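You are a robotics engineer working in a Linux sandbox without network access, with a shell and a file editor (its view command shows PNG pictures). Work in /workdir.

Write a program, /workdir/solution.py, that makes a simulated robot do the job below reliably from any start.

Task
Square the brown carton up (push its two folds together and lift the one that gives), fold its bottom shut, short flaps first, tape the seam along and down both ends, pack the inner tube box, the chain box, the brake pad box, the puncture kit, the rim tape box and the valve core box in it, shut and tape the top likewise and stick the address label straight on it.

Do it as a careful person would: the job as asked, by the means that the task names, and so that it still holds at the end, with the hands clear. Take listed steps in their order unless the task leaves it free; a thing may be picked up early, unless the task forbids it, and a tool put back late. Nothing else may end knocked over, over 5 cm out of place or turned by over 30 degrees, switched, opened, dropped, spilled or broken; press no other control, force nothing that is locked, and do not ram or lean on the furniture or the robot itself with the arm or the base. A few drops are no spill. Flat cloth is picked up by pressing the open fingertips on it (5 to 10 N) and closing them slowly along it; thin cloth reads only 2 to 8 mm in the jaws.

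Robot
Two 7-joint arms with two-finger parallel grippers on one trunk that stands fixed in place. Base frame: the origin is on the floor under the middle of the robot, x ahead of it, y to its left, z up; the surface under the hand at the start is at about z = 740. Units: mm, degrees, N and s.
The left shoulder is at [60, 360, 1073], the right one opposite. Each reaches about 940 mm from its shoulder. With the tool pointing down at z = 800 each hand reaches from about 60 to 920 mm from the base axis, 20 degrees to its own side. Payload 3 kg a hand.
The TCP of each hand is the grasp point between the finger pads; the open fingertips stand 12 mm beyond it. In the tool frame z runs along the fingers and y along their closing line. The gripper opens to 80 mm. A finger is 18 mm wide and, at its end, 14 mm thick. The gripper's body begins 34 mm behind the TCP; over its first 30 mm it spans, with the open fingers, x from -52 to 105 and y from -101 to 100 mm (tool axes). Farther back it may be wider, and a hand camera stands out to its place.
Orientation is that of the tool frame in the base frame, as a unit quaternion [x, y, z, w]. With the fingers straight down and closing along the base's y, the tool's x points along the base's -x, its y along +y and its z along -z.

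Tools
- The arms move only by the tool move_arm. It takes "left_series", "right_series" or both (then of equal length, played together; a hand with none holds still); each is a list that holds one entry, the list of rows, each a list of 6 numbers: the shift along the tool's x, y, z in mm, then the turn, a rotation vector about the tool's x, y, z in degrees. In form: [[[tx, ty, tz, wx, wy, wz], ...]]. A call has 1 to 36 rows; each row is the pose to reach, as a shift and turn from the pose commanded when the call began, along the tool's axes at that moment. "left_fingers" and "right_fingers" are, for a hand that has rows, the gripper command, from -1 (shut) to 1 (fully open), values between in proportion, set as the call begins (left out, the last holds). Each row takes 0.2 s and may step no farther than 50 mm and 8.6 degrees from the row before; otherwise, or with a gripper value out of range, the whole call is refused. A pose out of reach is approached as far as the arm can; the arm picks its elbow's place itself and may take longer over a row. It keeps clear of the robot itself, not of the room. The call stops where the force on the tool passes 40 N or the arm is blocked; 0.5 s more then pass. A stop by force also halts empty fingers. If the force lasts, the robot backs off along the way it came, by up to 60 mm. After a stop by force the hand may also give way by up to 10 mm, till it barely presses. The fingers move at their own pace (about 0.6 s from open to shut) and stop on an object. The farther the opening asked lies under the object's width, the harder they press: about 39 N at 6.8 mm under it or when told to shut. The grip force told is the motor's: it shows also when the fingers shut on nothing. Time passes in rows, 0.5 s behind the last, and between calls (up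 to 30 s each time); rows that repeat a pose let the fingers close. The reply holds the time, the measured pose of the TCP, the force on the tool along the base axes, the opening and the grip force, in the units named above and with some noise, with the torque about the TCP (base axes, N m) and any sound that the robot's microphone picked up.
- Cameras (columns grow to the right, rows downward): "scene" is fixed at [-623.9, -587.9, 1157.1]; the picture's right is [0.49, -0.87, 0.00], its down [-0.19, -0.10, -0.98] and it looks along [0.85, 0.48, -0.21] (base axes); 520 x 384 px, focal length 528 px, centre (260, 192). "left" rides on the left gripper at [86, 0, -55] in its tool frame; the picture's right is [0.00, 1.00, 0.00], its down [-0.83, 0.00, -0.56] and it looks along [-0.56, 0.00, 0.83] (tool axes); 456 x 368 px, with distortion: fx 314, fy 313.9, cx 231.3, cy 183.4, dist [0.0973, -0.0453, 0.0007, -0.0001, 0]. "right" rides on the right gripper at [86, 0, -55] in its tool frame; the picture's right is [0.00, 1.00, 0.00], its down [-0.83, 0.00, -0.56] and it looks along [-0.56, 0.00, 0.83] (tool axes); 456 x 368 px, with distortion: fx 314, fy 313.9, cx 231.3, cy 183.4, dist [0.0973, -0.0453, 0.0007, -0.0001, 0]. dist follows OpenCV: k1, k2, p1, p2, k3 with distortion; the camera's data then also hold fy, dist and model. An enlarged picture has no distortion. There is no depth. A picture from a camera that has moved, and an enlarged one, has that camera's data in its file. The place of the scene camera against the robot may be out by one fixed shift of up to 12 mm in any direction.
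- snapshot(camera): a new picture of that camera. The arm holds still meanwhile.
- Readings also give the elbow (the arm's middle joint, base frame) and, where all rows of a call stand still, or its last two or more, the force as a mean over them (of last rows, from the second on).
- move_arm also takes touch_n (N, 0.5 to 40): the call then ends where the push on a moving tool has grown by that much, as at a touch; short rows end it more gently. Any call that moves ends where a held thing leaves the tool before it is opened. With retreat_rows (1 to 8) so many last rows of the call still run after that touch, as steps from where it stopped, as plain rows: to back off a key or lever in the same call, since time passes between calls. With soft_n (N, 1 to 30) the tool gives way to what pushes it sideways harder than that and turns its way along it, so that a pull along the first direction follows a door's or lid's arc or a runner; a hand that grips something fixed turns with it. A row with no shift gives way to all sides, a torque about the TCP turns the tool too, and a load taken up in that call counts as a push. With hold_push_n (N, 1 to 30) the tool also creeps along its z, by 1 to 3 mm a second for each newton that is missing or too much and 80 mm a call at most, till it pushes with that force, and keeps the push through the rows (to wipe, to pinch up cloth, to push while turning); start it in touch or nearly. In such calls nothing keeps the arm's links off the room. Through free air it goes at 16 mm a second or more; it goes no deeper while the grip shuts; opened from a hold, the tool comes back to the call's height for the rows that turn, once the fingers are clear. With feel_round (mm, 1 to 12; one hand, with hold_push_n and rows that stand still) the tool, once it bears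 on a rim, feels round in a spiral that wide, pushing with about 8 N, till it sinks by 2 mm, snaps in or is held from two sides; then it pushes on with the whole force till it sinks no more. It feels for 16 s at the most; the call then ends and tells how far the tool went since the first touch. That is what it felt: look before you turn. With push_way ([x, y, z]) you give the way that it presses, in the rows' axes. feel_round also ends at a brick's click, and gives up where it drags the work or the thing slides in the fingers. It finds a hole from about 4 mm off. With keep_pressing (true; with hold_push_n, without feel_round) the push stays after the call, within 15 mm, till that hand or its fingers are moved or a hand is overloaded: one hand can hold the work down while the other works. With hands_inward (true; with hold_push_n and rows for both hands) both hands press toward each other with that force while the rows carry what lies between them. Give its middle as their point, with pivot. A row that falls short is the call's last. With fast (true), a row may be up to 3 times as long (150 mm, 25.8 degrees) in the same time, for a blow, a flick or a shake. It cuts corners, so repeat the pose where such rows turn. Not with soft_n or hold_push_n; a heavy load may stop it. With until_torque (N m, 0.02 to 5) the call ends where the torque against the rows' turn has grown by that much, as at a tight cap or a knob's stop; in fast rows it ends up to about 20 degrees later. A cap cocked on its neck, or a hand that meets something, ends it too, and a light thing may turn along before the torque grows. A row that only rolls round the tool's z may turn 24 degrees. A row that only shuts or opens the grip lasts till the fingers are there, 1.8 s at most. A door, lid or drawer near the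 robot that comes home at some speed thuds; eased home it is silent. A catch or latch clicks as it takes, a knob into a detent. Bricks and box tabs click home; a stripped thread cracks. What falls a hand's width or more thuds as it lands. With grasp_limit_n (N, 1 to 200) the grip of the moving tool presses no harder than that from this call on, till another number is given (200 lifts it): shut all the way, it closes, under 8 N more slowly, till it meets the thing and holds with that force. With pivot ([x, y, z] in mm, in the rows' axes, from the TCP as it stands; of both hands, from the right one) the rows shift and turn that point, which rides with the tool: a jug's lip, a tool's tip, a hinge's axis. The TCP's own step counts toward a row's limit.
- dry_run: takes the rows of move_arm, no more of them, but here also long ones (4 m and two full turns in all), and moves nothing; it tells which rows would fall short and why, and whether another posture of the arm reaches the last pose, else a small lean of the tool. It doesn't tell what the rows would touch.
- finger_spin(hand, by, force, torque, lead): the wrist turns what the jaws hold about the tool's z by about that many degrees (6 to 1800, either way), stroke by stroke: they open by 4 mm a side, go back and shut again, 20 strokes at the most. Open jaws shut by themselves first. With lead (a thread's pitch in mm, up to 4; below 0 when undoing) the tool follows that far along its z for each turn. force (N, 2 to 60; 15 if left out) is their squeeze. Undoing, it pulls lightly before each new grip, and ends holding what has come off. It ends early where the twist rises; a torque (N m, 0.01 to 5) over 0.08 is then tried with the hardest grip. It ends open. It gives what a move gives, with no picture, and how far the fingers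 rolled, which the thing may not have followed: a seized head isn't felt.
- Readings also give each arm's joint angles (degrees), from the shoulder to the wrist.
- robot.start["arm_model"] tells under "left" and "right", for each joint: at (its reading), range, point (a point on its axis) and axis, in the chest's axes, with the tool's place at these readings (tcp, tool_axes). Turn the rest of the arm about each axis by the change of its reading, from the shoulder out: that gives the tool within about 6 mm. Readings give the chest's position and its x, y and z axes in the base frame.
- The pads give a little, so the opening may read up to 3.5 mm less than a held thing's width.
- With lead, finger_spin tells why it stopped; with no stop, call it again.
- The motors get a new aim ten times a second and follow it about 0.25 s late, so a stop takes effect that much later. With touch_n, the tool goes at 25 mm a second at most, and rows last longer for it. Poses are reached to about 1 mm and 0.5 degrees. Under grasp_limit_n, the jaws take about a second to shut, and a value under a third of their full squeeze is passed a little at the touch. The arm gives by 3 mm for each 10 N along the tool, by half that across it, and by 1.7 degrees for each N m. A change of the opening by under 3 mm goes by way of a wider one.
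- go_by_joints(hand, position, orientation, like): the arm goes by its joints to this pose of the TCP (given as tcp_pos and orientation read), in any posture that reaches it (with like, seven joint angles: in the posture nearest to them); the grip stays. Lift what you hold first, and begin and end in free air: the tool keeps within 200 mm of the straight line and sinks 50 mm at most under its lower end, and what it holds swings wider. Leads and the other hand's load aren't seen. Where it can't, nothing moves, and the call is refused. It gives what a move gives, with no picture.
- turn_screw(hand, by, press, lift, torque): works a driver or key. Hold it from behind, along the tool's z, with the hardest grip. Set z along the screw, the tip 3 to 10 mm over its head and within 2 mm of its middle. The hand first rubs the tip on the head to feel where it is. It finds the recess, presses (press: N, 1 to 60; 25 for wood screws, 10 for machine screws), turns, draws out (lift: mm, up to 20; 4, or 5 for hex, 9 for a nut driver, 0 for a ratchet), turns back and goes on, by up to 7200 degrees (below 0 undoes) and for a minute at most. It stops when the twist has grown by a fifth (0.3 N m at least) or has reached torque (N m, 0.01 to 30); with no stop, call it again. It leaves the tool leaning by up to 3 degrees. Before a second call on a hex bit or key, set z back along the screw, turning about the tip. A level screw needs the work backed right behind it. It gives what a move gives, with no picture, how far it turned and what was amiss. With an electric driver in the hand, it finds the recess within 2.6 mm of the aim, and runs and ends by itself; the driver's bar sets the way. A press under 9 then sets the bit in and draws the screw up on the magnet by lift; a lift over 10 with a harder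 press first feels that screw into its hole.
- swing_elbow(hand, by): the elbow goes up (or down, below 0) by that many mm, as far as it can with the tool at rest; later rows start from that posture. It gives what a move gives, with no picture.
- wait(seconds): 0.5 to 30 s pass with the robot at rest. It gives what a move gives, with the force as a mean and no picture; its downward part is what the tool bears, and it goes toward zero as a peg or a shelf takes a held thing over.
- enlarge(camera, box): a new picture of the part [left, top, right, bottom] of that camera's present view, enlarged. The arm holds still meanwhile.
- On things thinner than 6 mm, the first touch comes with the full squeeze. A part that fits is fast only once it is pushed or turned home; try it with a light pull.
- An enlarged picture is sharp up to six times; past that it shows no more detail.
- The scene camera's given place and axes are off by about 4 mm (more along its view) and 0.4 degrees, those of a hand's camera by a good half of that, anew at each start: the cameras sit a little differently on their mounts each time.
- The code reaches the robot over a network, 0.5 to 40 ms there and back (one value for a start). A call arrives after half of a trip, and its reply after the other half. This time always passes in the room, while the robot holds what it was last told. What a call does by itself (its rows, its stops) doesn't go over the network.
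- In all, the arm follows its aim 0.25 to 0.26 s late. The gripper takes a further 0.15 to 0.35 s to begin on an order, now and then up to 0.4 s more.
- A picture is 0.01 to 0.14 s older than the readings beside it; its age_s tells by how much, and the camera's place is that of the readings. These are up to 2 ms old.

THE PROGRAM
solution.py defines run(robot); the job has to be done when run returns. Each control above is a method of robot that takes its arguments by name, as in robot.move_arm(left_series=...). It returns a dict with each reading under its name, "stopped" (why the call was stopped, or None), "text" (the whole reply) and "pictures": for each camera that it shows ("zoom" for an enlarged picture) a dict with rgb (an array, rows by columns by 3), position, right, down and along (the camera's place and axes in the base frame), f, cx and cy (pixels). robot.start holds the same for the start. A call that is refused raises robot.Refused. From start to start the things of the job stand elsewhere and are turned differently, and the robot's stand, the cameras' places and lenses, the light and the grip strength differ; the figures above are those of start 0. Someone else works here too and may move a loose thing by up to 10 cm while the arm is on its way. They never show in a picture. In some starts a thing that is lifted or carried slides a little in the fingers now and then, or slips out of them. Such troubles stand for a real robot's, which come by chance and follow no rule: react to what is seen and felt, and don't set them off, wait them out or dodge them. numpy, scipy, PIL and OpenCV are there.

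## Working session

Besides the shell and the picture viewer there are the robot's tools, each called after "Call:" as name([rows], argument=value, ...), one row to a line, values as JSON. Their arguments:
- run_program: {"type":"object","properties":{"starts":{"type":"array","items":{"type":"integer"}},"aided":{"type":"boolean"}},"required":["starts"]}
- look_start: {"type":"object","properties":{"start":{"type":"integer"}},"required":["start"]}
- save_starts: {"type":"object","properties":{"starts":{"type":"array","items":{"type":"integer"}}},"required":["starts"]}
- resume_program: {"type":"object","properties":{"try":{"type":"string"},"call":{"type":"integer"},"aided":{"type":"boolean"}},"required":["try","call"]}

Start 0 reads:
time_s: 0.0
left_tcp_pos: [365.4, 479.0, 1021.2]
left_orientation: [0.0, 1.0, 0.0, 0.0]
left_ft_force: [0.4, -0.2, -0.6]
left_torque: [0.01, -0.01, -0.01]
left_finger_gap: 80.1
left_grasp_force: 0.1
left_joint angles: [-22.6, -37.1, 1.3, 161.1, 1.0, 56.0, -22.1]
left_elbow: [-55.9, 309.8, 1376.7]
right_tcp_pos: [570.2, 22.2, 1070.8]
right_orientation: [0.0, 1.0, 0.0, 0.0]
right_ft_force: [0.6, -0.3, 0.3]
right_torque: [0.0, 0.0, -0.01]
right_finger_gap: 80.0
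right_grasp_force: 0.0
right_joint angles: [32.8, 15.6, 4.5, 97.9, -1.3, 66.5, 37.7]
right_elbow: [194.5, -262.7, 1352.8]
chest position: [-0.2, 0.1, 1072.8]
chest axes: [[1.0, 0.0, 0.0], [0.0, 1.0, 0.0], [0.0, 0.0, 1.0]]
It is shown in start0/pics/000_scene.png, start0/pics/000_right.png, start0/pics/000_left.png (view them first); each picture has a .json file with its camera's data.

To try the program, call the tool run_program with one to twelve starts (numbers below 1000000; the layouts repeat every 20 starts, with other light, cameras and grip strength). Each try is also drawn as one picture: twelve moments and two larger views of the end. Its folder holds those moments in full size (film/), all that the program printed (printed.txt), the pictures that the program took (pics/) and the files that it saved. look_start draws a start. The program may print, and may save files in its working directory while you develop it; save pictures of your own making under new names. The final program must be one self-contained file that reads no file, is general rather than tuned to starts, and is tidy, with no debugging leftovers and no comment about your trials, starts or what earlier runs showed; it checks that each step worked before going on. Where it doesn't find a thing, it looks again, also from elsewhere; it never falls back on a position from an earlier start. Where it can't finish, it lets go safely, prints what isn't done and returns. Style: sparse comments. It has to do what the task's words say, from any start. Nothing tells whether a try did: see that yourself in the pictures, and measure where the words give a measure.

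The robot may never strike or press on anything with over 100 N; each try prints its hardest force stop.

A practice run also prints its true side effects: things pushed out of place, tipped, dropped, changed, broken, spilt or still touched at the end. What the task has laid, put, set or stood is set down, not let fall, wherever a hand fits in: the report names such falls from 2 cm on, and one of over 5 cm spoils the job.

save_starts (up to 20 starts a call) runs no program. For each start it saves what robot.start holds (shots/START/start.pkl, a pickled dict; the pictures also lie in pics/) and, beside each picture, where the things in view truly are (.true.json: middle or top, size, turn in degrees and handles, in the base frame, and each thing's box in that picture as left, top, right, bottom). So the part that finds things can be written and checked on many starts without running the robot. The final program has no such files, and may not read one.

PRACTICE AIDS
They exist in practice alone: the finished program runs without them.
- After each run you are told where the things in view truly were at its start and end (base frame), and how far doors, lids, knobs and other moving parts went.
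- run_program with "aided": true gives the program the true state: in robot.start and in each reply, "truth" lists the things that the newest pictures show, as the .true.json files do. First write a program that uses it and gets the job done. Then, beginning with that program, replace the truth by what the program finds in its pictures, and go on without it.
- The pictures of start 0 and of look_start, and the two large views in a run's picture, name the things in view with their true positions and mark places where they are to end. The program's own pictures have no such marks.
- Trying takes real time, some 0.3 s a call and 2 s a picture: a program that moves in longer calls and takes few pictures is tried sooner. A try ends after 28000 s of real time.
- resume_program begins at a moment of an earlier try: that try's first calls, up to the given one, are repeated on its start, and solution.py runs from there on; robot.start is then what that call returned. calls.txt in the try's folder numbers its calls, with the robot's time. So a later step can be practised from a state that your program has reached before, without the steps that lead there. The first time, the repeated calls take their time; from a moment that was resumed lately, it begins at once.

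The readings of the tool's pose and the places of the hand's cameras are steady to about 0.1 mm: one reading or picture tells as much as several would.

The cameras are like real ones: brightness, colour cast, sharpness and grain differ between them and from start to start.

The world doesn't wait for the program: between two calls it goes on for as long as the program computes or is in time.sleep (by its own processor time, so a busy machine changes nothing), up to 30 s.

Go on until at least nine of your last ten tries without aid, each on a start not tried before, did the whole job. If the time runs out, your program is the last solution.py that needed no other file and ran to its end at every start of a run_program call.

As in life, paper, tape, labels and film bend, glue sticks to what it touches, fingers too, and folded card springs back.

```bash
cd /workdir; ls -laR . | head -50; cat start0/pics/*.json; nproc; free -g; python3 -V
```

```text
.:
total 16
drwxr-xr-x  4 agent agent 4096 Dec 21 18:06 .
drwxr-xr-x 22 root  root  4096 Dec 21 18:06 ..
drwxr-xr-x  2 agent agent 4096 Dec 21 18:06 pics
drwxr-xr-x  3 agent agent 4096 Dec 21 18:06 start0

./pics:
total 8
drwxr-xr-x 2 agent agent 4096 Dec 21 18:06 .
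drwxr-xr-x 4 agent agent 4096 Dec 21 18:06 ..

./start0:
total 12
drwxr-xr-x 3 agent agent 4096 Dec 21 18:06 .
drwxr-xr-x 4 agent agent 4096 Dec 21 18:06 ..
drwxr-xr-x 2 agent agent 4096 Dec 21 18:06 pics

./start0/pics:
total 744
drwxr-xr-x 2 agent agent   4096 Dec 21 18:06 .
drwxr-xr-x 3 agent agent   4096 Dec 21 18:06 ..
-rw-r--r-- 1 agent agent    274 Jan  1  1970 000_left.json
-rw-r--r-- 1 agent agent 239773 Jan  1  1970 000_left.png
-rw-r--r-- 1 agent agent    272 Jan  1  1970 000_right.json
-rw-r--r-- 1 agent agent 210927 Jan  1  1970 000_right.png
-rw-r--r-- 1 agent agent    198 Jan  1  1970 000_scene.json
-rw-r--r-- 1 agent agent 284021 Jan  1  1970 000_scene.png
{"position": [279.8, 478.1, 1075.8], "right": [0.0011, 1.0, -0.0008], "down": [0.8275, -0.0004, 0.5614], "along": [0.5614, -0.0013, -0.8275], "f": 314.0, "cx": 231.3, "cy": 183.4, "fy": 313.9, "dist": [0.0973, -0.0453, 0.0007, -0.0001, 0], "model": "radial", "age_s": 0.036}{"position": [484.0, 22.5, 1124.5], "right": [0.0007, 1.0, -0.0008], "down": [0.8275, -0.0001, 0.5615], "along": [0.5615, -0.001, -0.8275], "f": 314.0, "cx": 231.3, "cy": 183.4, "fy": 313.9, "dist": [0.0973, -0.0453, 0.0007, -0.0001, 0], "model": "radial", "age_s": 0.034}{"position": [-623.9, -587.9, 1157.1], "right": [0.4891, -0.8722, 0.0], "down": [-0.1857, -0.1041, -0.9771], "along": [0.8522, 0.4779, -0.2129], "f": 527.5, "cx": 260.0, "cy": 192.0, "age_s": 0.045}2
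               total        used        free      shared  buff/cache   available
Mem:               3           0           3           0           0           3
Swap:              0           0           0
Python 3.13.15
```

View /workdir/start0/pics/000_scene.png

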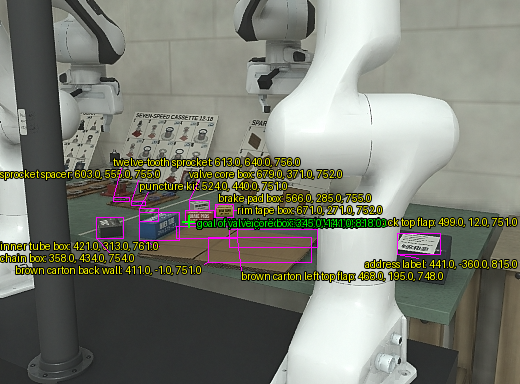

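View /workdir/start0/pics/000_right.png

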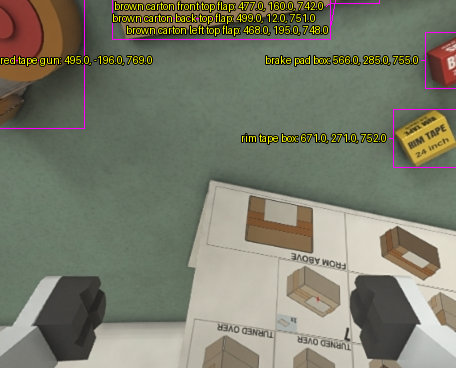

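View /workdir/start0/pics/000_left.png

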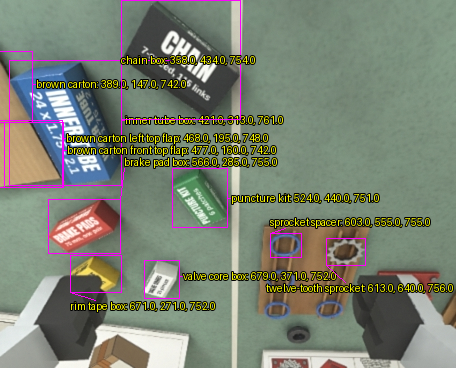

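Call:
save_starts(starts=[0,1,2,3,4,5,6,7,8,9,10,11,12,13,14,15,16,17,18,19])

```text
shots/0: start.pkl, pics/000_scene.true.json, pics/000_right.true.json, pics/000_left.true.json
shots/1: start.pkl, pics/000_scene.true.json, pics/000_right.true.json, pics/000_left.true.json
shots/2: start.pkl, pics/000_scene.true.json, pics/000_right.true.json, pics/000_left.true.json
shots/3: start.pkl, pics/000_scene.true.json, pics/000_right.true.json, pics/000_left.true.json
shots/4: start.pkl, pics/000_scene.true.json, pics/000_right.true.json, pics/000_left.true.json
shots/5: start.pkl, pics/000_scene.true.json, pics/000_right.true.json, pics/000_left.true.json
shots/6: start.pkl, pics/000_scene.true.json, pics/000_right.true.json, pics/000_left.true.json
shots/7: start.pkl, pics/000_scene.true.json, pics/000_right.true.json, pics/000_left.true.json
shots/8: start.pkl, pics/000_scene.true.json, pics/000_right.true.json, pics/000_left.true.json
shots/9: start.pkl, pics/000_scene.true.json, pics/000_right.true.json, pics/000_left.true.json
shots/10: start.pkl, pics/000_scene.true.json, pics/000_right.true.json, pics/000_left.true.json
shots/11: start.pkl, pics/000_scene.true.json, pics/000_right.true.json, pics/000_left.true.json
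shots/12: start.pkl, pics/000_scene.true.json, pics/000_right.true.json, pics/000_left.true.json
shots/13: start.pkl, pics/000_scene.true.json, pics/000_right.true.json, pics/000_left.true.json
shots/14: start.pkl, pics/000_scene.true.json, pics/000_right.true.json, pics/000_left.true.json
shots/15: start.pkl, pics/000_scene.true.json, pics/000_right.true.json, pics/000_left.true.json
shots/16: start.pkl, pics/000_scene.true.json, pics/000_right.true.json, pics/000_left.true.json
shots/17: start.pkl, pics/000_scene.true.json, pics/000_right.true.json, pics/000_left.true.json
shots/18: start.pkl, pics/000_scene.true.json, pics/000_right.true.json, pics/000_left.true.json
shots/19: start.pkl, pics/000_scene.true.json, pics/000_right.true.json, pics/000_left.true.json
```

Call:
look_start(start=1)

```text
time_s: 0.0
left_tcp_pos: [575.0, 246.9, 1081.8]
left_orientation: [0.0, 1.0, 0.0, 0.0]
left_ft_force: [-0.9, -0.3, -1.0]
left_torque: [0.0, 0.01, 0.03]
left_finger_gap: 80.3
left_grasp_force: 0.1
left_joint angles: [5.3, -3.9, 6.9, 121.5, 0.5, 62.4, 12.0]
left_elbow: [120.6, 345.2, 1395.5]
right_tcp_pos: [587.3, -154.4, 1081.1]
right_orientation: [0.0, 1.0, 0.0, 0.0]
right_ft_force: [0.1, -0.3, 0.4]
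right_torque: [0.0, 0.01, -0.05]
right_finger_gap: 79.8
right_grasp_force: 0.1
right_joint angles: [16.8, 2.7, 4.5, 113.7, -0.2, 63.6, 21.4]
right_elbow: [150.6, -323.7, 1388.4]
chest position: [0.0, -0.2, 1073.0]
chest axes: [[1.0, 0.0004, 0.0], [-0.0004, 1.0, 0.0], [0.0, 0.0, 1.0]]
pictures: runs/002_start1/pics/000_scene.png, runs/002_start1/pics/000_right.png, runs/002_start1/pics/000_left.png
```

```bash
cd /workdir; ls shots/0/pics; cat shots/0/pics/000_scene.true.json; echo; cat shots/0/pics/000_right.true.json; echo;  cat shots/0/pics/000_left.true.json; python3 -c "
import pickle
d=pickle.load(open('shots/0/start.pkl','rb'))
for k,v in d.items():
    if k!='pictures': print(k,v)
"
```

```text
000_left.json
000_left.png
000_left.true.json
000_right.json
000_right.png
000_right.true.json
000_scene.json
000_scene.png
000_scene.true.json
{"time_s": 0.0, "things": [{"name": "brown carton", "centre": [389.0, 147.0, 742.0], "size": [220.0, 101.0, 4.0], "yaw": -82.0, "tilt": 0, "foot_top_z": [740.0, 743.0]}, {"name": "inner tube box", "centre": [421.0, 313.0, 761.0], "size": [115.0, 50.0, 42.0], "yaw": 8.0, "tilt": 0, "foot_top_z": [740.0, 782.0], "box": [139, 212, 179, 240]}, {"name": "brown carton inside", "top": [345.0, 141.0, 818.0], "size": [208.0, 138.0], "yaw": -82.0}, {"name": "chain box", "centre": [358.0, 434.0, 754.0], "size": [95.0, 55.0, 28.0], "yaw": 53.0, "tilt": 0, "foot_top_z": [740.0, 768.0], "box": [96, 217, 123, 238]}, {"name": "brake pad box", "centre": [566.0, 285.0, 755.0], "size": [78.0, 36.0, 30.0], "yaw": 120.0, "tilt": 0, "foot_top_z": [740.0, 770.0], "box": [185, 210, 214, 223]}, {"name": "puncture kit", "centre": [524.0, 440.0, 751.0], "size": [75.0, 40.0, 22.0], "yaw": -152.0, "tilt": 0, "foot_top_z": [740.0, 762.0], "box": [139, 208, 158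, 221]}, {"name": "rim tape box", "centre": [671.0, 271.0, 752.0], "size": [50.0, 50.0, 24.0], "yaw": 128.0, "tilt": 0, "foot_top_z": [740.0, 764.0], "box": [215, 204, 233, 217]}, {"name": "valve core box", "centre": [679.0, 371.0, 752.0], "size": [50.0, 34.0, 24.0], "yaw": 153.0, "tilt": 0, "foot_top_z": [740.0, 764.0], "box": [189, 200, 209, 210]}, {"name": "address label", "centre": [441.0, -360.0, 815.0], "size": [76.0, 114.0, 0.0], "yaw": -85.0, "tilt": 0, "foot_top_z": [814.0, 816.0], "box": [397, 233, 440, 254]}, {"name": "brown carton back top flap", "centre": [499.0, 12.0, 751.0], "handles": [[529.0, 16.0, 751.0]], "moves": "turns", "axis": [-0.15, 0.99, 0.0], "pivot": [461.0, 7.0, 751.0], "now": 0.0, "shut_open": [90.0, 0.0], "box": [229, 229, 317, 247]}, {"name": "brown carton back wall", "centre": [411.0, -1.0, 751.0], "moves": "turns", "axis": [-0.99, -0.15, 0.0], "pivot": [427.0, -110.0, 749.0], "now": 178.0, "shut_open": [90.0, 0.0], "box": [208, 237, 311, 262]}, {"name": "sprocket spacer", "centre": [603.0, 555.0, 755.0], "size": [42.0, 40.0, 3.0], "yaw": -90.0, "tilt": 0, "foot_top_z": [754.0, 757.0], "box": [131, 201, 145, 205]}, {"name": "brown carton front top flap", "centre": [477.0, 160.0, 742.0], "handles": [[507.0, 165.0, 742.0]], "moves": "turns", "axis": [0.15, -0.99, 0.0], "pivot": [440.0, 155.0, 742.0], "now": 0.0, "shut_open": [90.0, 0.0]}, {"name": "red tape gun", "centre": [495.0, -196.0, 769.0], "size": [307.0, 125.0, 58.0], "yaw": -3.0, "tilt": 0, "foot_top_z": [740.0, 798.0], "handles": [[401.0, -209.0, 769.0]]}, {"name": "brown carton left top flap", "centre": [468.0, 195.0, 748.0], "handles": [[498.0, 199.0, 748.0]], "moves": "turns", "axis": [-0.15, 0.99, -0.03], "pivot": [431.0, 189.0, 748.0], "now": 0.0, "shut_open": [90.0, 0.0], "box":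 [176, 226, 237, 238]}, {"name": "twelve-tooth sprocket", "centre": [613.0, 640.0, 756.0], "size": [50.0, 50.0, 5.0], "yaw": -90.0, "tilt": 1, "foot_top_z": [754.0, 759.0], "box": [113, 197, 129, 201]}]}
{"time_s": 0.0, "things": [{"name": "brown carton", "centre": [389.0, 147.0, 742.0], "size": [220.0, 101.0, 4.0], "yaw": -82.0, "tilt": 0, "foot_top_z": [740.0, 743.0]}, {"name": "inner tube box", "centre": [421.0, 313.0, 761.0], "size": [115.0, 50.0, 42.0], "yaw": 8.0, "tilt": 0, "foot_top_z": [740.0, 782.0]}, {"name": "brown carton inside", "top": [345.0, 141.0, 818.0], "size": [208.0, 138.0], "yaw": -82.0}, {"name": "chain box", "centre": [358.0, 434.0, 754.0], "size": [95.0, 55.0, 28.0], "yaw": 53.0, "tilt": 0, "foot_top_z": [740.0, 768.0]}, {"name": "brake pad box", "centre": [566.0, 285.0, 755.0], "size": [78.0, 36.0, 30.0], "yaw": 120.0, "tilt": 0, "foot_top_z": [740.0, 770.0], "box": [425, 32, 465, 88]}, {"name": "puncture kit", "centre": [524.0, 440.0, 751.0], "size": [75.0, 40.0, 22.0], "yaw": -152.0, "tilt": 0, "foot_top_z": [740.0, 762.0]}, {"name": "rim tape box", "centre": [671.0, 271.0, 752.0], "size": [50.0, 50.0, 24.0], "yaw": 128.0, "tilt": 0, "foot_top_z": [740.0, 764.0], "box": [393, 109, 458, 167]}, {"name": "valve core box", "centre": [679.0, 371.0, 752.0], "size": [50.0, 34.0, 24.0], "yaw": 153.0, "tilt": 0, "foot_top_z": [740.0, 764.0]}, {"name": "address label", "centre": [441.0, -360.0, 815.0], "size": [76.0, 114.0, 0.0], "yaw": -85.0, "tilt": 0, "foot_top_z": [814.0, 816.0]}, {"name": "brown carton back top flap", "centre": [499.0, 12.0, 751.0], "handles": [[529.0, 16.0, 751.0]], "moves": "turns", "axis": [-0.15, 0.99, 0.0], "pivot": [461.0, 7.0, 751.0], "now": 0.0, "shut_open": [90.0, 0.0], "box": [112, -6, 330, 39]}, {"name": "brown carton back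 wall", "centre": [411.0, -1.0, 751.0], "moves": "turns", "axis": [-0.99, -0.15, 0.0], "pivot": [427.0, -110.0, 749.0], "now": 178.0, "shut_open": [90.0, 0.0]}, {"name": "sprocket spacer", "centre": [603.0, 555.0, 755.0], "size": [42.0, 40.0, 3.0], "yaw": -90.0, "tilt": 0, "foot_top_z": [754.0, 757.0]}, {"name": "brown carton front top flap", "centre": [477.0, 160.0, 742.0], "handles": [[507.0, 165.0, 742.0]], "moves": "turns", "axis": [0.15, -0.99, 0.0], "pivot": [440.0, 155.0, 742.0], "now": 0.0, "shut_open": [90.0, 0.0], "box": [330, -6, 379, 3]}, {"name": "red tape gun", "centre": [495.0, -196.0, 769.0], "size": [307.0, 125.0, 58.0], "yaw": -3.0, "tilt": 0, "foot_top_z": [740.0, 798.0], "handles": [[401.0, -209.0, 769.0]], "box": [-4, -8, 84, 128]}, {"name": "brown carton left top flap", "centre": [468.0, 195.0, 748.0], "handles": [[498.0, 199.0, 748.0]], "moves": "turns", "axis": [-0.15, 0.99, -0.03], "pivot": [431.0, 189.0, 748.0], "now": 0.0, "shut_open": [90.0, 0.0], "box": [335, -6, 359, -1]}, {"name": "twelve-tooth sprocket", "centre": [613.0, 640.0, 756.0], "size": [50.0, 50.0, 5.0], "yaw": -90.0, "tilt": 1, "foot_top_z": [754.0, 759.0]}]}
{"time_s": 0.0, "things": [{"name": "brown carton", "centre": [389.0, 147.0, 742.0], "size": [220.0, 101.0, 4.0], "yaw": -82.0, "tilt": 0, "foot_top_z": [740.0, 743.0], "box": [-3, 51, 32, 122]}, {"name": "inner tube box", "centre": [421.0, 313.0, 761.0], "size": [115.0, 50.0, 42.0], "yaw": 8.0, "tilt": 0, "foot_top_z": [740.0, 782.0], "box": [9, 60, 121, 185]}, {"name": "brown carton inside", "top": [345.0, 141.0, 818.0], "size": [208.0, 138.0], "yaw": -82.0}, {"name": "chain box", "centre": [358.0, 434.0, 754.0], "size": [95.0, 55.0, 28.0], "yaw": 53.0, "tilt": 0, "foot_top_z": [740.0, 768.0], "box": [121, 0, 240, 119]}, {"name":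 "brake pad box", "centre": [566.0, 285.0, 755.0], "size": [78.0, 36.0, 30.0], "yaw": 120.0, "tilt": 0, "foot_top_z": [740.0, 770.0], "box": [48, 199, 120, 253]}, {"name": "puncture kit", "centre": [524.0, 440.0, 751.0], "size": [75.0, 40.0, 22.0], "yaw": -152.0, "tilt": 0, "foot_top_z": [740.0, 762.0], "box": [172, 168, 227, 227]}, {"name": "rim tape box", "centre": [671.0, 271.0, 752.0], "size": [50.0, 50.0, 24.0], "yaw": 128.0, "tilt": 0, "foot_top_z": [740.0, 764.0], "box": [70, 255, 121, 292]}, {"name": "valve core box", "centre": [679.0, 371.0, 752.0], "size": [50.0, 34.0, 24.0], "yaw": 153.0, "tilt": 0, "foot_top_z": [740.0, 764.0], "box": [144, 260, 179, 298]}, {"name": "address label", "centre": [441.0, -360.0, 815.0], "size": [76.0, 114.0, 0.0], "yaw": -85.0, "tilt": 0, "foot_top_z": [814.0, 816.0]}, {"name": "brown carton back top flap", "centre": [499.0, 12.0, 751.0], "handles": [[529.0, 16.0, 751.0]], "moves": "turns", "axis": [-0.15, 0.99, 0.0], "pivot": [461.0, 7.0, 751.0], "now": 0.0, "shut_open": [90.0, 0.0]}, {"name": "brown carton back wall", "centre": [411.0, -1.0, 751.0], "moves": "turns", "axis": [-0.99, -0.15, 0.0], "pivot": [427.0, -110.0, 749.0], "now": 178.0, "shut_open": [90.0, 0.0]}, {"name": "sprocket spacer", "centre": [603.0, 555.0, 755.0], "size": [42.0, 40.0, 3.0], "yaw": -90.0, "tilt": 0, "foot_top_z": [754.0, 757.0], "box": [270, 233, 301, 257]}, {"name": "brown carton front top flap", "centre": [477.0, 160.0, 742.0], "handles": [[507.0, 165.0, 742.0]], "moves": "turns", "axis": [0.15, -0.99, 0.0], "pivot": [440.0, 155.0, 742.0], "now": 0.0, "shut_open": [90.0, 0.0], "box": [4, 122, 63, 187]}, {"name": "red tape gun", "centre": [495.0, -196.0, 769.0], "size": [307.0, 125.0, 58.0], "yaw": -3.0, "tilt": 0, "foot_top_z": [740.0, 798.0], "handles":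 [[401.0, -209.0, 769.0]]}, {"name": "brown carton left top flap", "centre": [468.0, 195.0, 748.0], "handles": [[498.0, 199.0, 748.0]], "moves": "turns", "axis": [-0.15, 0.99, -0.03], "pivot": [431.0, 189.0, 748.0], "now": 0.0, "shut_open": [90.0, 0.0], "box": [-1, 120, 62, 187]}, {"name": "twelve-tooth sprocket", "centre": [613.0, 640.0, 756.0], "size": [50.0, 50.0, 5.0], "yaw": -90.0, "tilt": 1, "foot_top_z": [754.0, 759.0], "box": [326, 238, 365, 265]}]}stopped None
text time_s: 0.0
left_tcp_pos: [365.4, 479.0, 1021.2]
left_orientation: [0.0, 1.0, 0.0, 0.0]
left_ft_force: [0.4, -0.2, -0.6]
left_torque: [0.01, -0.01, -0.01]
left_finger_gap: 80.1
left_grasp_force: 0.1
left_joint angles: [-22.6, -37.1, 1.3, 161.1, 1.0, 56.0, -22.1]
left_elbow: [-55.9, 309.8, 1376.7]
right_tcp_pos: [570.2, 22.2, 1070.8]
right_orientation: [0.0, 1.0, 0.0, 0.0]
right_ft_force: [0.6, -0.3, 0.3]
right_torque: [0.0, 0.0, -0.01]
right_finger_gap: 80.0
right_grasp_force: 0.0
right_joint angles: [32.8, 15.6, 4.5, 97.9, -1.3, 66.5, 37.7]
right_elbow: [194.5, -262.7, 1352.8]
chest position: [-0.2, 0.1, 1072.8]
chest axes: [[1.0, 0.0, 0.0], [0.0, 1.0, 0.0], [0.0, 0.0, 1.0]]
time_s 0.0
left_tcp_pos [365.4, 479.0, 1021.2]
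left_orientation [0.0, 1.0, 0.0, 0.0]
left_ft_force [0.4, -0.2, -0.6]
left_torque [0.01, -0.01, -0.01]
left_finger_gap 80.1
left_grasp_force 0.1
left_joint angles [-22.6, -37.1, 1.3, 161.1, 1.0, 56.0, -22.1]
left_elbow [-55.9, 309.8, 1376.7]
right_tcp_pos [570.2, 22.2, 1070.8]
right_orientation [0.0, 1.0, 0.0, 0.0]
right_ft_force [0.6, -0.3, 0.3]
right_torque [0.0, 0.0, -0.01]
right_finger_gap 80.0
right_grasp_force 0.0
right_joint angles [32.8, 15.6, 4.5, 97.9, -1.3, 66.5, 37.7]
right_elbow [194.5, -262.7, 1352.8]
chest position [-0.2, 0.1, 1072.8]
chest axes [[1.0, 0.0, 0.0], [0.0, 1.0, 0.0], [0.0, 0.0, 1.0]]
arm_model {'left': {'at': [-22.61, -37.11, 1.34, 161.12, 0.98, 55.98, -22.09], 'range': [[-164.0, 164.0], [-99.0, 99.0], [-164.0, 164.0], [6.0, 174.0], [-164.0, 164.0], [-33.0, 179.0], [-209.0, 119.0]], 'point': [[60.0, 360.0, 0.0], [60.0, 360.0, 0.0], [-116.0, 286.7, 252.0], [-54.5, 310.2, 301.8], [283.7, 445.9, 155.3], [283.7, 445.9, 155.3], [365.2, 479.0, 48.3]], 'axis': [[0.0, 0.0, -1.0], [-0.3844, 0.9232, 0.0], [0.5569, 0.2319, -0.7975], [-0.3671, 0.9301, 0.0141], [-0.768, -0.3116, 0.5595], [-0.376, 0.9266, 0.0], [0.0, 0.0, 1.0]], 'slides': [False, False, False, False, False, False, False], 'tcp': [365.2, 479.0, -51.7], 'tool_axes': [[-1.0, 0.0001, 0.0], [0.0001, 1.0, 0.0], [0.0, 0.0, -1.0]]}, 'right': {'at': [32.85, 15.62, 4.49, 97.89, -1.32, 66.53, 37.69], 'range': [[-164.0, 164.0], [-99.0, 99.0], [-164.0, 164.0], [6.0, 174.0], [-164.0, 164.0], [-33.0, 179.0], [-209.0, 119.0]], 'point': [[60.0, -360.0, 0.0], [60.0, -360.0, 0.0], [131.5, -313.8, 304.3], [194.5, -265.5, 282.2], [500.4, -31.5, 204.9], [500.4, -31.5, 204.9], [570.0, 22.3, 97.9]], 'axis': [[0.0, 0.0, 1.0], [-0.5424, 0.8401, 0.0], [0.2263, 0.1461, 0.9631], [-0.6041, 0.7967, 0.0211], [0.7258, 0.5609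, -0.3982], [-0.6115, 0.7913, 0.0], [0.0001, 0.0001, -1.0]], 'slides': [False, False, False, False, False, False, False], 'tcp': [570.1, 22.3, -2.1], 'tool_axes': [[-1.0, 0.0, -0.0001], [0.0, 1.0, 0.0001], [0.0001, 0.0001, -1.0]]}}
```

View /workdir/runs/002_start1/pics/000_scene.png

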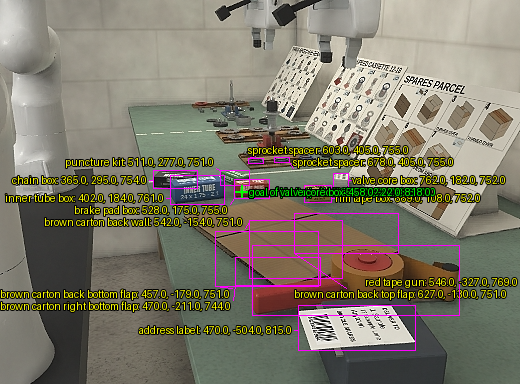

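```bash
cd /workdir; mkdir -p tmp; cat > tmp/mont.py <<'E'
import sys
from PIL import Image, ImageDraw
def mont(files,out,cols=3,scale=1,labels=None):
    ims=[Image.open(f).convert('RGB') if isinstance(f,str) else f for f in files]
    ims=[i.resize((int(i.width*scale),int(i.height*scale)),Image.LANCZOS) for i in ims]
    w=max(i.width for i in ims);h=max(i.height for i in ims)
    rows=(len(ims)+cols-1)//cols
    M=Image.new('RGB',(w*cols,h*rows))
    d=ImageDraw.Draw(M)
    for k,i in enumerate(ims):
        M.paste(i,((k%cols)*w,(k//cols)*h))
        t=labels[k] if labels else (files[k].split('/')[-1] if isinstance(files[k],str) else str(k))
        d.rectangle([(k%cols)*w,(k//cols)*h,(k%cols)*w+6*len(t)+4,(k//cols)*h+12],fill=(0,0,0))
        d.text(((k%cols)*w+2,(k//cols)*h),t,fill=(255,255,0))
    M.save(out)
if __name__=='__main__':
    mont(sys.argv[4:],sys.argv[1],int(sys.argv[2]),float(sys.argv[3]))
E
python3 - <<'E'
import sys; sys.path.insert(0,'tmp')
from mont import mont
mont([f'shots/{i}/pics/000_scene.png' for i in range(20)],'tmp/m.png',5,0.75,[str(i) for i in range(20)])
import json,pickle
for i in range(20):
    T={t['name']:t for t in json.load(open(f'shots/{i}/pics/000_scene.true.json'))['things']}
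    d=pickle.load(open(f'shots/{i}/start.pkl','rb'))
    print(i,'cam',d['pictures']['scene']['position'],d['pictures']['scene']['f'],d['pictures']['scene']['rgb'].shape,d['pictures']['left']['rgb'].shape,d['pictures']['left']['f'], d['left_tcp_pos'],d['right_tcp_pos'])
    for n in ['brown carton','red tape gun','address label','inner tube box','chain box','brake pad box','puncture kit','rim tape box','valve core box']:
        if n in T: print('    ',n,T[n]['centre'],T[n]['size'],T[n]['yaw'],end=';')
    print()
E
```

```text
0 cam [-623.9 -587.9 1157.1] 527.5 (384, 520, 3) (368, 456, 3) 314.0 [365.4, 479.0, 1021.2] [570.2, 22.2, 1070.8]
     brown carton [389.0, 147.0, 742.0] [220.0, 101.0, 4.0] -82.0;     red tape gun [495.0, -196.0, 769.0] [307.0, 125.0, 58.0] -3.0;     address label [441.0, -360.0, 815.0] [76.0, 114.0, 0.0] -85.0;     inner tube box [421.0, 313.0, 761.0] [115.0, 50.0, 42.0] 8.0;     chain box [358.0, 434.0, 754.0] [95.0, 55.0, 28.0] 53.0;     brake pad box [566.0, 285.0, 755.0] [78.0, 36.0, 30.0] 120.0;     puncture kit [524.0, 440.0, 751.0] [75.0, 40.0, 22.0] -152.0;     rim tape box [671.0, 271.0, 752.0] [50.0, 50.0, 24.0] 128.0;     valve core box [679.0, 371.0, 752.0] [50.0, 34.0, 24.0] 153.0;
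1 cam [ 222.3 -971.2 1154.1] 527.5 (384, 520, 3) (368, 456, 3) 314.0 [575.0, 246.9, 1081.8] [587.3, -154.4, 1081.1]
     red tape gun [546.0, -327.0, 769.0] [307.0, 125.0, 58.0] 2.0;     address label [470.0, -504.0, 815.0] [76.0, 114.0, 0.0] -99.0;     inner tube box [402.0, 184.0, 761.0] [115.0, 50.0, 42.0] 5.0;     chain box [365.0, 295.0, 754.0] [95.0, 55.0, 28.0] 157.0;     brake pad box [528.0, 175.0, 755.0] [78.0, 36.0, 30.0] -5.0;     puncture kit [511.0, 277.0, 751.0] [75.0, 40.0, 22.0] -67.0;     rim tape box [669.0, 108.0, 752.0] [50.0, 50.0, 24.0] -6.0;     valve core box [762.0, 182.0, 752.0] [50.0, 34.0, 24.0] -117.0;
2 cam [ 248.5  849.1 1284.5] 469.5 (384, 520, 3) (368, 456, 3) 314.0 [375.6, 351.2, 995.3] [482.8, -47.4, 1008.9]
     brown carton [423.0, 100.0, 742.0] [220.0, 101.0, 4.0] -90.0;     red tape gun [452.0, -254.0, 769.0] [307.0, 125.0, 58.0] 0.0;     address label [423.0, -410.0, 815.0] [76.0, 114.0, 0.0] -90.0;     inner tube box [420.0, 412.0, 761.0] [115.0, 50.0, 42.0] 117.0;     chain box [314.0, 415.0, 754.0] [95.0, 55.0, 28.0] 84.0;     brake pad box [600.0, 31.0, 755.0] [78.0, 36.0, 30.0] -131.0;     puncture kit [638.0, 167.0, 751.0] [75.0, 40.0, 22.0] -103.0;     rim tape box [671.0, 353.0, 752.0] [50.0, 50.0, 24.0] 77.0;     valve core box [512.0, 381.0, 752.0] [50.0, 34.0, 24.0] -127.0;
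3 cam [   96.4 -1057.6  1245.3] 527.5 (384, 520, 3) (368, 456, 3) 314.0 [390.9, 546.3, 1014.6] [565.1, -15.1, 1084.5]
     brown carton [477.0, 198.0, 742.0] [220.0, 101.0, 4.0] -87.0;     red tape gun [586.0, -135.0, 769.0] [307.0, 125.0, 58.0] -10.0;     address label [470.0, -314.0, 815.0] [76.0, 114.0, 0.0] -80.0;     inner tube box [482.0, 362.0, 761.0] [115.0, 50.0, 42.0] 4.0;     chain box [464.0, 495.0, 754.0] [95.0, 55.0, 28.0] 89.0;     brake pad box [741.0, 302.0, 755.0] [78.0, 36.0, 30.0] -36.0;     puncture kit [718.0, 463.0, 751.0] [75.0, 40.0, 22.0] 20.0;     rim tape box [586.0, 462.0, 752.0] [50.0, 50.0, 24.0] 34.0;     valve core box [612.0, 377.0, 752.0] [50.0, 34.0, 24.0] 158.0;
4 cam [ -41.6  871.7 1214.3] 527.5 (384, 520, 3) (368, 456, 3) 314.0 [363.6, 443.2, 1047.7] [483.1, 43.3, 1029.7]
     brown carton [404.0, 204.0, 742.0] [220.0, 101.0, 4.0] -82.0;     red tape gun [483.0, -126.0, 769.0] [307.0, 125.0, 58.0] 5.0;     address label [488.0, -325.0, 815.0] [76.0, 114.0, 0.0] -84.0;     inner tube box [377.0, 395.0, 761.0] [115.0, 50.0, 42.0] 9.0;     chain box [406.0, 530.0, 754.0] [95.0, 55.0, 28.0] -107.0;     brake pad box [512.0, 382.0, 755.0] [78.0, 36.0, 30.0] 7.0;     puncture kit [612.0, 189.0, 751.0] [75.0, 40.0, 22.0] 119.0;     rim tape box [594.0, 298.0, 752.0] [50.0, 50.0, 24.0] -118.0;     valve core box [692.0, 466.0, 752.0] [50.0, 34.0, 24.0] -10.0;
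5 cam [ 432.7 -879.3 1192.1] 486.9 (384, 520, 3) (368, 456, 3) 314.0 [481.6, 358.1, 1025.0] [581.1, -24.7, 1033.3]
     address label [434.0, -405.0, 815.0] [76.0, 114.0, 0.0] -102.0;     inner tube box [412.0, 304.0, 761.0] [115.0, 50.0, 42.0] 0.0;     chain box [429.0, 430.0, 754.0] [95.0, 55.0, 28.0] -27.0;     brake pad box [334.0, 416.0, 755.0] [78.0, 36.0, 30.0] -89.0;     puncture kit [533.0, 291.0, 751.0] [75.0, 40.0, 22.0] -79.0;     rim tape box [613.0, 366.0, 752.0] [50.0, 50.0, 24.0] -67.0;     valve core box [750.0, 275.0, 752.0] [50.0, 34.0, 24.0] 67.0;
6 cam [   28.5 -1196.6  1197.9] 527.5 (384, 520, 3) (368, 456, 3) 314.0 [456.1, 333.6, 1010.9] [660.5, -131.8, 1021.4]
     brown carton [523.0, 50.0, 742.0] [220.0, 101.0, 4.0] -90.0;     red tape gun [552.0, -305.0, 769.0] [307.0, 125.0, 58.0] 0.0;     address label [523.0, -460.0, 815.0] [76.0, 114.0, 0.0] -90.0;     inner tube box [485.0, 224.0, 761.0] [115.0, 50.0, 42.0] -27.0;     chain box [431.0, 352.0, 754.0] [95.0, 55.0, 28.0] 154.0;     brake pad box [736.0, 32.0, 755.0] [78.0, 36.0, 30.0] -70.0;     puncture kit [566.0, 339.0, 751.0] [75.0, 40.0, 22.0] -139.0;     rim tape box [756.0, 309.0, 752.0] [50.0, 50.0, 24.0] 124.0;     valve core box [705.0, 174.0, 752.0] [50.0, 34.0, 24.0] -65.0;
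7 cam [ 184.7  761.3 1212.6] 453.5 (384, 520, 3) (368, 456, 3) 314.0 [467.0, 364.5, 1081.2] [527.5, -76.9, 996.5]
     brown carton [523.0, 50.0, 742.0] [220.0, 101.0, 4.0] -90.0;     address label [523.0, -460.0, 815.0] [76.0, 114.0, 0.0] -90.0;     inner tube box [421.0, 241.0, 761.0] [115.0, 50.0, 42.0] -175.0;     chain box [464.0, 352.0, 754.0] [95.0, 55.0, 28.0] -82.0;     brake pad box [733.0, 84.0, 755.0] [78.0, 36.0, 30.0] -125.0;     puncture kit [541.0, 359.0, 751.0] [75.0, 40.0, 22.0] 92.0;     rim tape box [610.0, 285.0, 752.0] [50.0, 50.0, 24.0] 105.0;     valve core box [765.0, 272.0, 752.0] [50.0, 34.0, 24.0] 12.0;
8 cam [  93.5 -641.3 1207.4] 511.9 (384, 520, 3) (368, 456, 3) 314.0 [468.7, 514.2, 983.4] [408.2, 43.8, 1067.8]
     brown carton [573.0, 200.0, 742.0] [220.0, 101.0, 4.0] -90.0;     address label [573.0, -310.0, 815.0] [76.0, 114.0, 0.0] -90.0;     inner tube box [611.0, 465.0, 761.0] [115.0, 50.0, 42.0] 97.0;     chain box [498.0, 470.0, 754.0] [95.0, 55.0, 28.0] 3.0;     brake pad box [804.0, 486.0, 755.0] [78.0, 36.0, 30.0] -163.0;     puncture kit [757.0, 402.0, 751.0] [75.0, 40.0, 22.0] -172.0;     rim tape box [759.0, 306.0, 752.0] [50.0, 50.0, 24.0] 70.0;     valve core box [705.0, 512.0, 752.0] [50.0, 34.0, 24.0] 98.0;
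9 cam [ -100.5 -1110.3  1280.9] 527.5 (384, 520, 3) (368, 456, 3) 314.0 [472.0, 319.8, 1040.8] [478.8, -78.4, 1003.3]
     brown carton [548.0, 39.0, 742.0] [220.0, 101.0, 4.0] -89.0;     address label [607.0, -446.0, 815.0] [76.0, 114.0, 0.0] -95.0;     inner tube box [458.0, 243.0, 761.0] [115.0, 50.0, 42.0] 160.0;     chain box [603.0, 344.0, 754.0] [95.0, 55.0, 28.0] 57.0;     brake pad box [655.0, 219.0, 755.0] [78.0, 36.0, 30.0] -19.0;     puncture kit [722.0, 103.0, 751.0] [75.0, 40.0, 22.0] 87.0;     rim tape box [502.0, 363.0, 752.0] [50.0, 50.0, 24.0] 92.0;     valve core box [706.0, 355.0, 752.0] [50.0, 34.0, 24.0] 22.0;
10 cam [ 110.7  799.2 1133.7] 487.7 (384, 520, 3) (368, 456, 3) 314.0 [521.1, 377.7, 1021.1] [482.5, -53.2, 1018.2]
     brown carton [517.0, 92.0, 742.0] [220.0, 101.0, 4.0] -87.0;     address label [471.0, -412.0, 815.0] [76.0, 114.0, 0.0] -84.0;     inner tube box [454.0, 287.0, 761.0] [115.0, 50.0, 42.0] 22.0;     chain box [464.0, 405.0, 754.0] [95.0, 55.0, 28.0] 116.0;     brake pad box [618.0, 280.0, 755.0] [78.0, 36.0, 30.0] -121.0;     puncture kit [743.0, 306.0, 751.0] [75.0, 40.0, 22.0] 57.0;     rim tape box [691.0, 190.0, 752.0] [50.0, 50.0, 24.0] -67.0;     valve core box [562.0, 428.0, 752.0] [50.0, 34.0, 24.0] 51.0;
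11 cam [  -77.2 -1441.   1464.8] 527.5 (384, 520, 3) (368, 456, 3) 314.0 [388.8, 339.6, 1078.7] [480.8, -64.9, 1046.4]
     brown carton [532.0, 92.0, 742.0] [220.0, 101.0, 4.0] -85.0;     address label [559.0, -399.0, 815.0] [76.0, 114.0, 0.0] -88.0;     inner tube box [473.0, 281.0, 761.0] [115.0, 50.0, 42.0] -176.0;     chain box [505.0, 400.0, 754.0] [95.0, 55.0, 28.0] -157.0;     brake pad box [812.0, 355.0, 755.0] [78.0, 36.0, 30.0] 7.0;     puncture kit [708.0, 306.0, 751.0] [75.0, 40.0, 22.0] 72.0;     rim tape box [617.0, 312.0, 752.0] [50.0, 50.0, 24.0] 52.0;     valve core box [719.0, 131.0, 752.0] [50.0, 34.0, 24.0] 26.0;
12 cam [ 271.3  783.4 1277. ] 440.4 (384, 520, 3) (368, 456, 3) 314.0 [581.4, 344.7, 1056.7] [669.3, -156.4, 1029.2]
     brown carton [389.0, 35.0, 742.0] [220.0, 101.0, 4.0] -76.0;     address label [454.0, -465.0, 815.0] [76.0, 114.0, 0.0] -77.0;     inner tube box [338.0, 233.0, 761.0] [115.0, 50.0, 42.0] -1.0;     chain box [337.0, 345.0, 754.0] [95.0, 55.0, 28.0] 37.0;     brake pad box [599.0, 81.0, 755.0] [78.0, 36.0, 30.0] -121.0;     puncture kit [481.0, 350.0, 751.0] [75.0, 40.0, 22.0] -135.0;     rim tape box [460.0, 236.0, 752.0] [50.0, 50.0, 24.0] -105.0;     valve core box [653.0, 254.0, 752.0] [50.0, 34.0, 24.0] 71.0;
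13 cam [ 171.   895.5 1268.7] 507.1 (384, 520, 3) (368, 456, 3) 314.0 [327.6, 414.7, 1074.7] [552.2, -34.0, 1066.6]
     brown carton [525.0, 167.0, 742.0] [220.0, 101.0, 4.0] -70.0;     red tape gun [557.0, -188.0, 769.0] [307.0, 125.0, 58.0] 4.0;     address label [435.0, -353.0, 815.0] [76.0, 114.0, 0.0] -100.0;     inner tube box [465.0, 456.0, 761.0] [115.0, 50.0, 42.0] 90.0;     chain box [368.0, 450.0, 754.0] [95.0, 55.0, 28.0] 26.0;     brake pad box [662.0, 454.0, 755.0] [78.0, 36.0, 30.0] 1.0;     puncture kit [693.0, 346.0, 751.0] [75.0, 40.0, 22.0] -44.0;     rim tape box [501.0, 345.0, 752.0] [50.0, 50.0, 24.0] -154.0;     valve core box [562.0, 467.0, 752.0] [50.0, 34.0, 24.0] 43.0;
14 cam [ 214.5 -953.5 1174.5] 527.5 (384, 520, 3) (368, 456, 3) 314.0 [634.9, 265.5, 1012.7] [623.5, -197.9, 1026.0]
     red tape gun [518.0, -327.0, 769.0] [307.0, 125.0, 58.0] 10.0;     address label [473.0, -501.0, 815.0] [76.0, 114.0, 0.0] -103.0;     inner tube box [407.0, 175.0, 761.0] [115.0, 50.0, 42.0] -11.0;     chain box [387.0, 321.0, 754.0] [95.0, 55.0, 28.0] 130.0;     brake pad box [624.0, 62.0, 755.0] [78.0, 36.0, 30.0] 67.0;     puncture kit [565.0, 217.0, 751.0] [75.0, 40.0, 22.0] -171.0;     rim tape box [662.0, 173.0, 752.0] [50.0, 50.0, 24.0] 118.0;     valve core box [661.0, 323.0, 752.0] [50.0, 34.0, 24.0] -150.0;
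15 cam [ 164.7 -909.8 1076.7] 527.5 (384, 520, 3) (368, 456, 3) 314.0 [560.8, 348.9, 999.4] [525.9, -86.5, 988.6]
     address label [402.0, -470.0, 815.0] [76.0, 114.0, 0.0] -79.0;     inner tube box [499.0, 229.0, 761.0] [115.0, 50.0, 42.0] -161.0;     chain box [469.0, 378.0, 754.0] [95.0, 55.0, 28.0] 1.0;     brake pad box [693.0, 265.0, 755.0] [78.0, 36.0, 30.0] 96.0;     puncture kit [678.0, -1.0, 751.0] [75.0, 40.0, 22.0] -36.0;     rim tape box [673.0, 110.0, 752.0] [50.0, 50.0, 24.0] 51.0;     valve core box [617.0, 313.0, 752.0] [50.0, 34.0, 24.0] 108.0;
16 cam [ 162.   739.7 1118.3] 495.8 (384, 520, 3) (368, 456, 3) 314.0 [489.2, 324.0, 1006.1] [512.5, -88.6, 1039.4]
     brown carton [614.0, 18.0, 742.0] [220.0, 101.0, 4.0] -92.0;     address label [647.0, -467.0, 815.0] [76.0, 114.0, 0.0] -96.0;     inner tube box [579.0, 225.0, 761.0] [115.0, 50.0, 42.0] 163.0;     chain box [539.0, 366.0, 754.0] [95.0, 55.0, 28.0] -17.0;     brake pad box [724.0, 203.0, 755.0] [78.0, 36.0, 30.0] -63.0;     puncture kit [638.0, 344.0, 751.0] [75.0, 40.0, 22.0] 93.0;     rim tape box [803.0, 114.0, 752.0] [50.0, 50.0, 24.0] -85.0;     valve core box [830.0, 219.0, 752.0] [50.0, 34.0, 24.0] 37.0;
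17 cam [  160.8 -1186.4  1309.3] 527.5 (384, 520, 3) (368, 456, 3) 314.0 [428.9, 360.6, 997.3] [544.0, -10.4, 1004.6]
     brown carton [494.0, 114.0, 742.0] [220.0, 101.0, 4.0] -94.0;     address label [509.0, -414.0, 815.0] [76.0, 114.0, 0.0] -75.0;     inner tube box [506.0, 411.0, 761.0] [115.0, 50.0, 42.0] 74.0;     chain box [378.0, 412.0, 754.0] [95.0, 55.0, 28.0] -131.0;     brake pad box [405.0, 294.0, 755.0] [78.0, 36.0, 30.0] -66.0;     puncture kit [636.0, 324.0, 751.0] [75.0, 40.0, 22.0] 147.0;     rim tape box [701.0, 116.0, 752.0] [50.0, 50.0, 24.0] -53.0;     valve core box [729.0, 320.0, 752.0] [50.0, 34.0, 24.0] -17.0;
18 cam [ 440.5  968.9 1237. ] 451.9 (384, 520, 3) (368, 456, 3) 314.0 [390.8, 403.7, 1037.0] [577.0, 31.9, 1028.4]
     brown carton [606.0, 203.0, 742.0] [220.0, 101.0, 4.0] -79.0;     red tape gun [632.0, -141.0, 769.0] [307.0, 125.0, 58.0] 1.0;     address label [505.0, -300.0, 815.0] [76.0, 114.0, 0.0] -91.0;     inner tube box [784.0, 269.0, 761.0] [115.0, 50.0, 42.0] -107.0;     chain box [499.0, 507.0, 754.0] [95.0, 55.0, 28.0] -104.0;     brake pad box [577.0, 378.0, 755.0] [78.0, 36.0, 30.0] 142.0;     puncture kit [727.0, 404.0, 751.0] [75.0, 40.0, 22.0] -47.0;     rim tape box [829.0, 399.0, 752.0] [50.0, 50.0, 24.0] -122.0;     valve core box [726.0, 484.0, 752.0] [50.0, 34.0, 24.0] -177.0;
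19 cam [-1.0000e-01 -8.4350e+02  1.2499e+03] 527.5 (384, 520, 3) (368, 456, 3) 314.0 [532.6, 319.7, 1069.1] [524.1, -201.7, 1021.1]
     brown carton [468.0, -6.0, 742.0] [220.0, 101.0, 4.0] -74.0;     red tape gun [497.0, -330.0, 769.0] [307.0, 125.0, 58.0] -9.0;     address label [500.0, -518.0, 815.0] [76.0, 114.0, 0.0] -85.0;     inner tube box [367.0, 181.0, 761.0] [115.0, 50.0, 42.0] -21.0;     chain box [392.0, 328.0, 754.0] [95.0, 55.0, 28.0] -167.0;     brake pad box [490.0, 229.0, 755.0] [78.0, 36.0, 30.0] -118.0;     puncture kit [651.0, 139.0, 751.0] [75.0, 40.0, 22.0] 78.0;     rim tape box [646.0, 29.0, 752.0] [50.0, 50.0, 24.0] 59.0;     valve core box [618.0, 270.0, 752.0] [50.0, 34.0, 24.0] -134.0;
```

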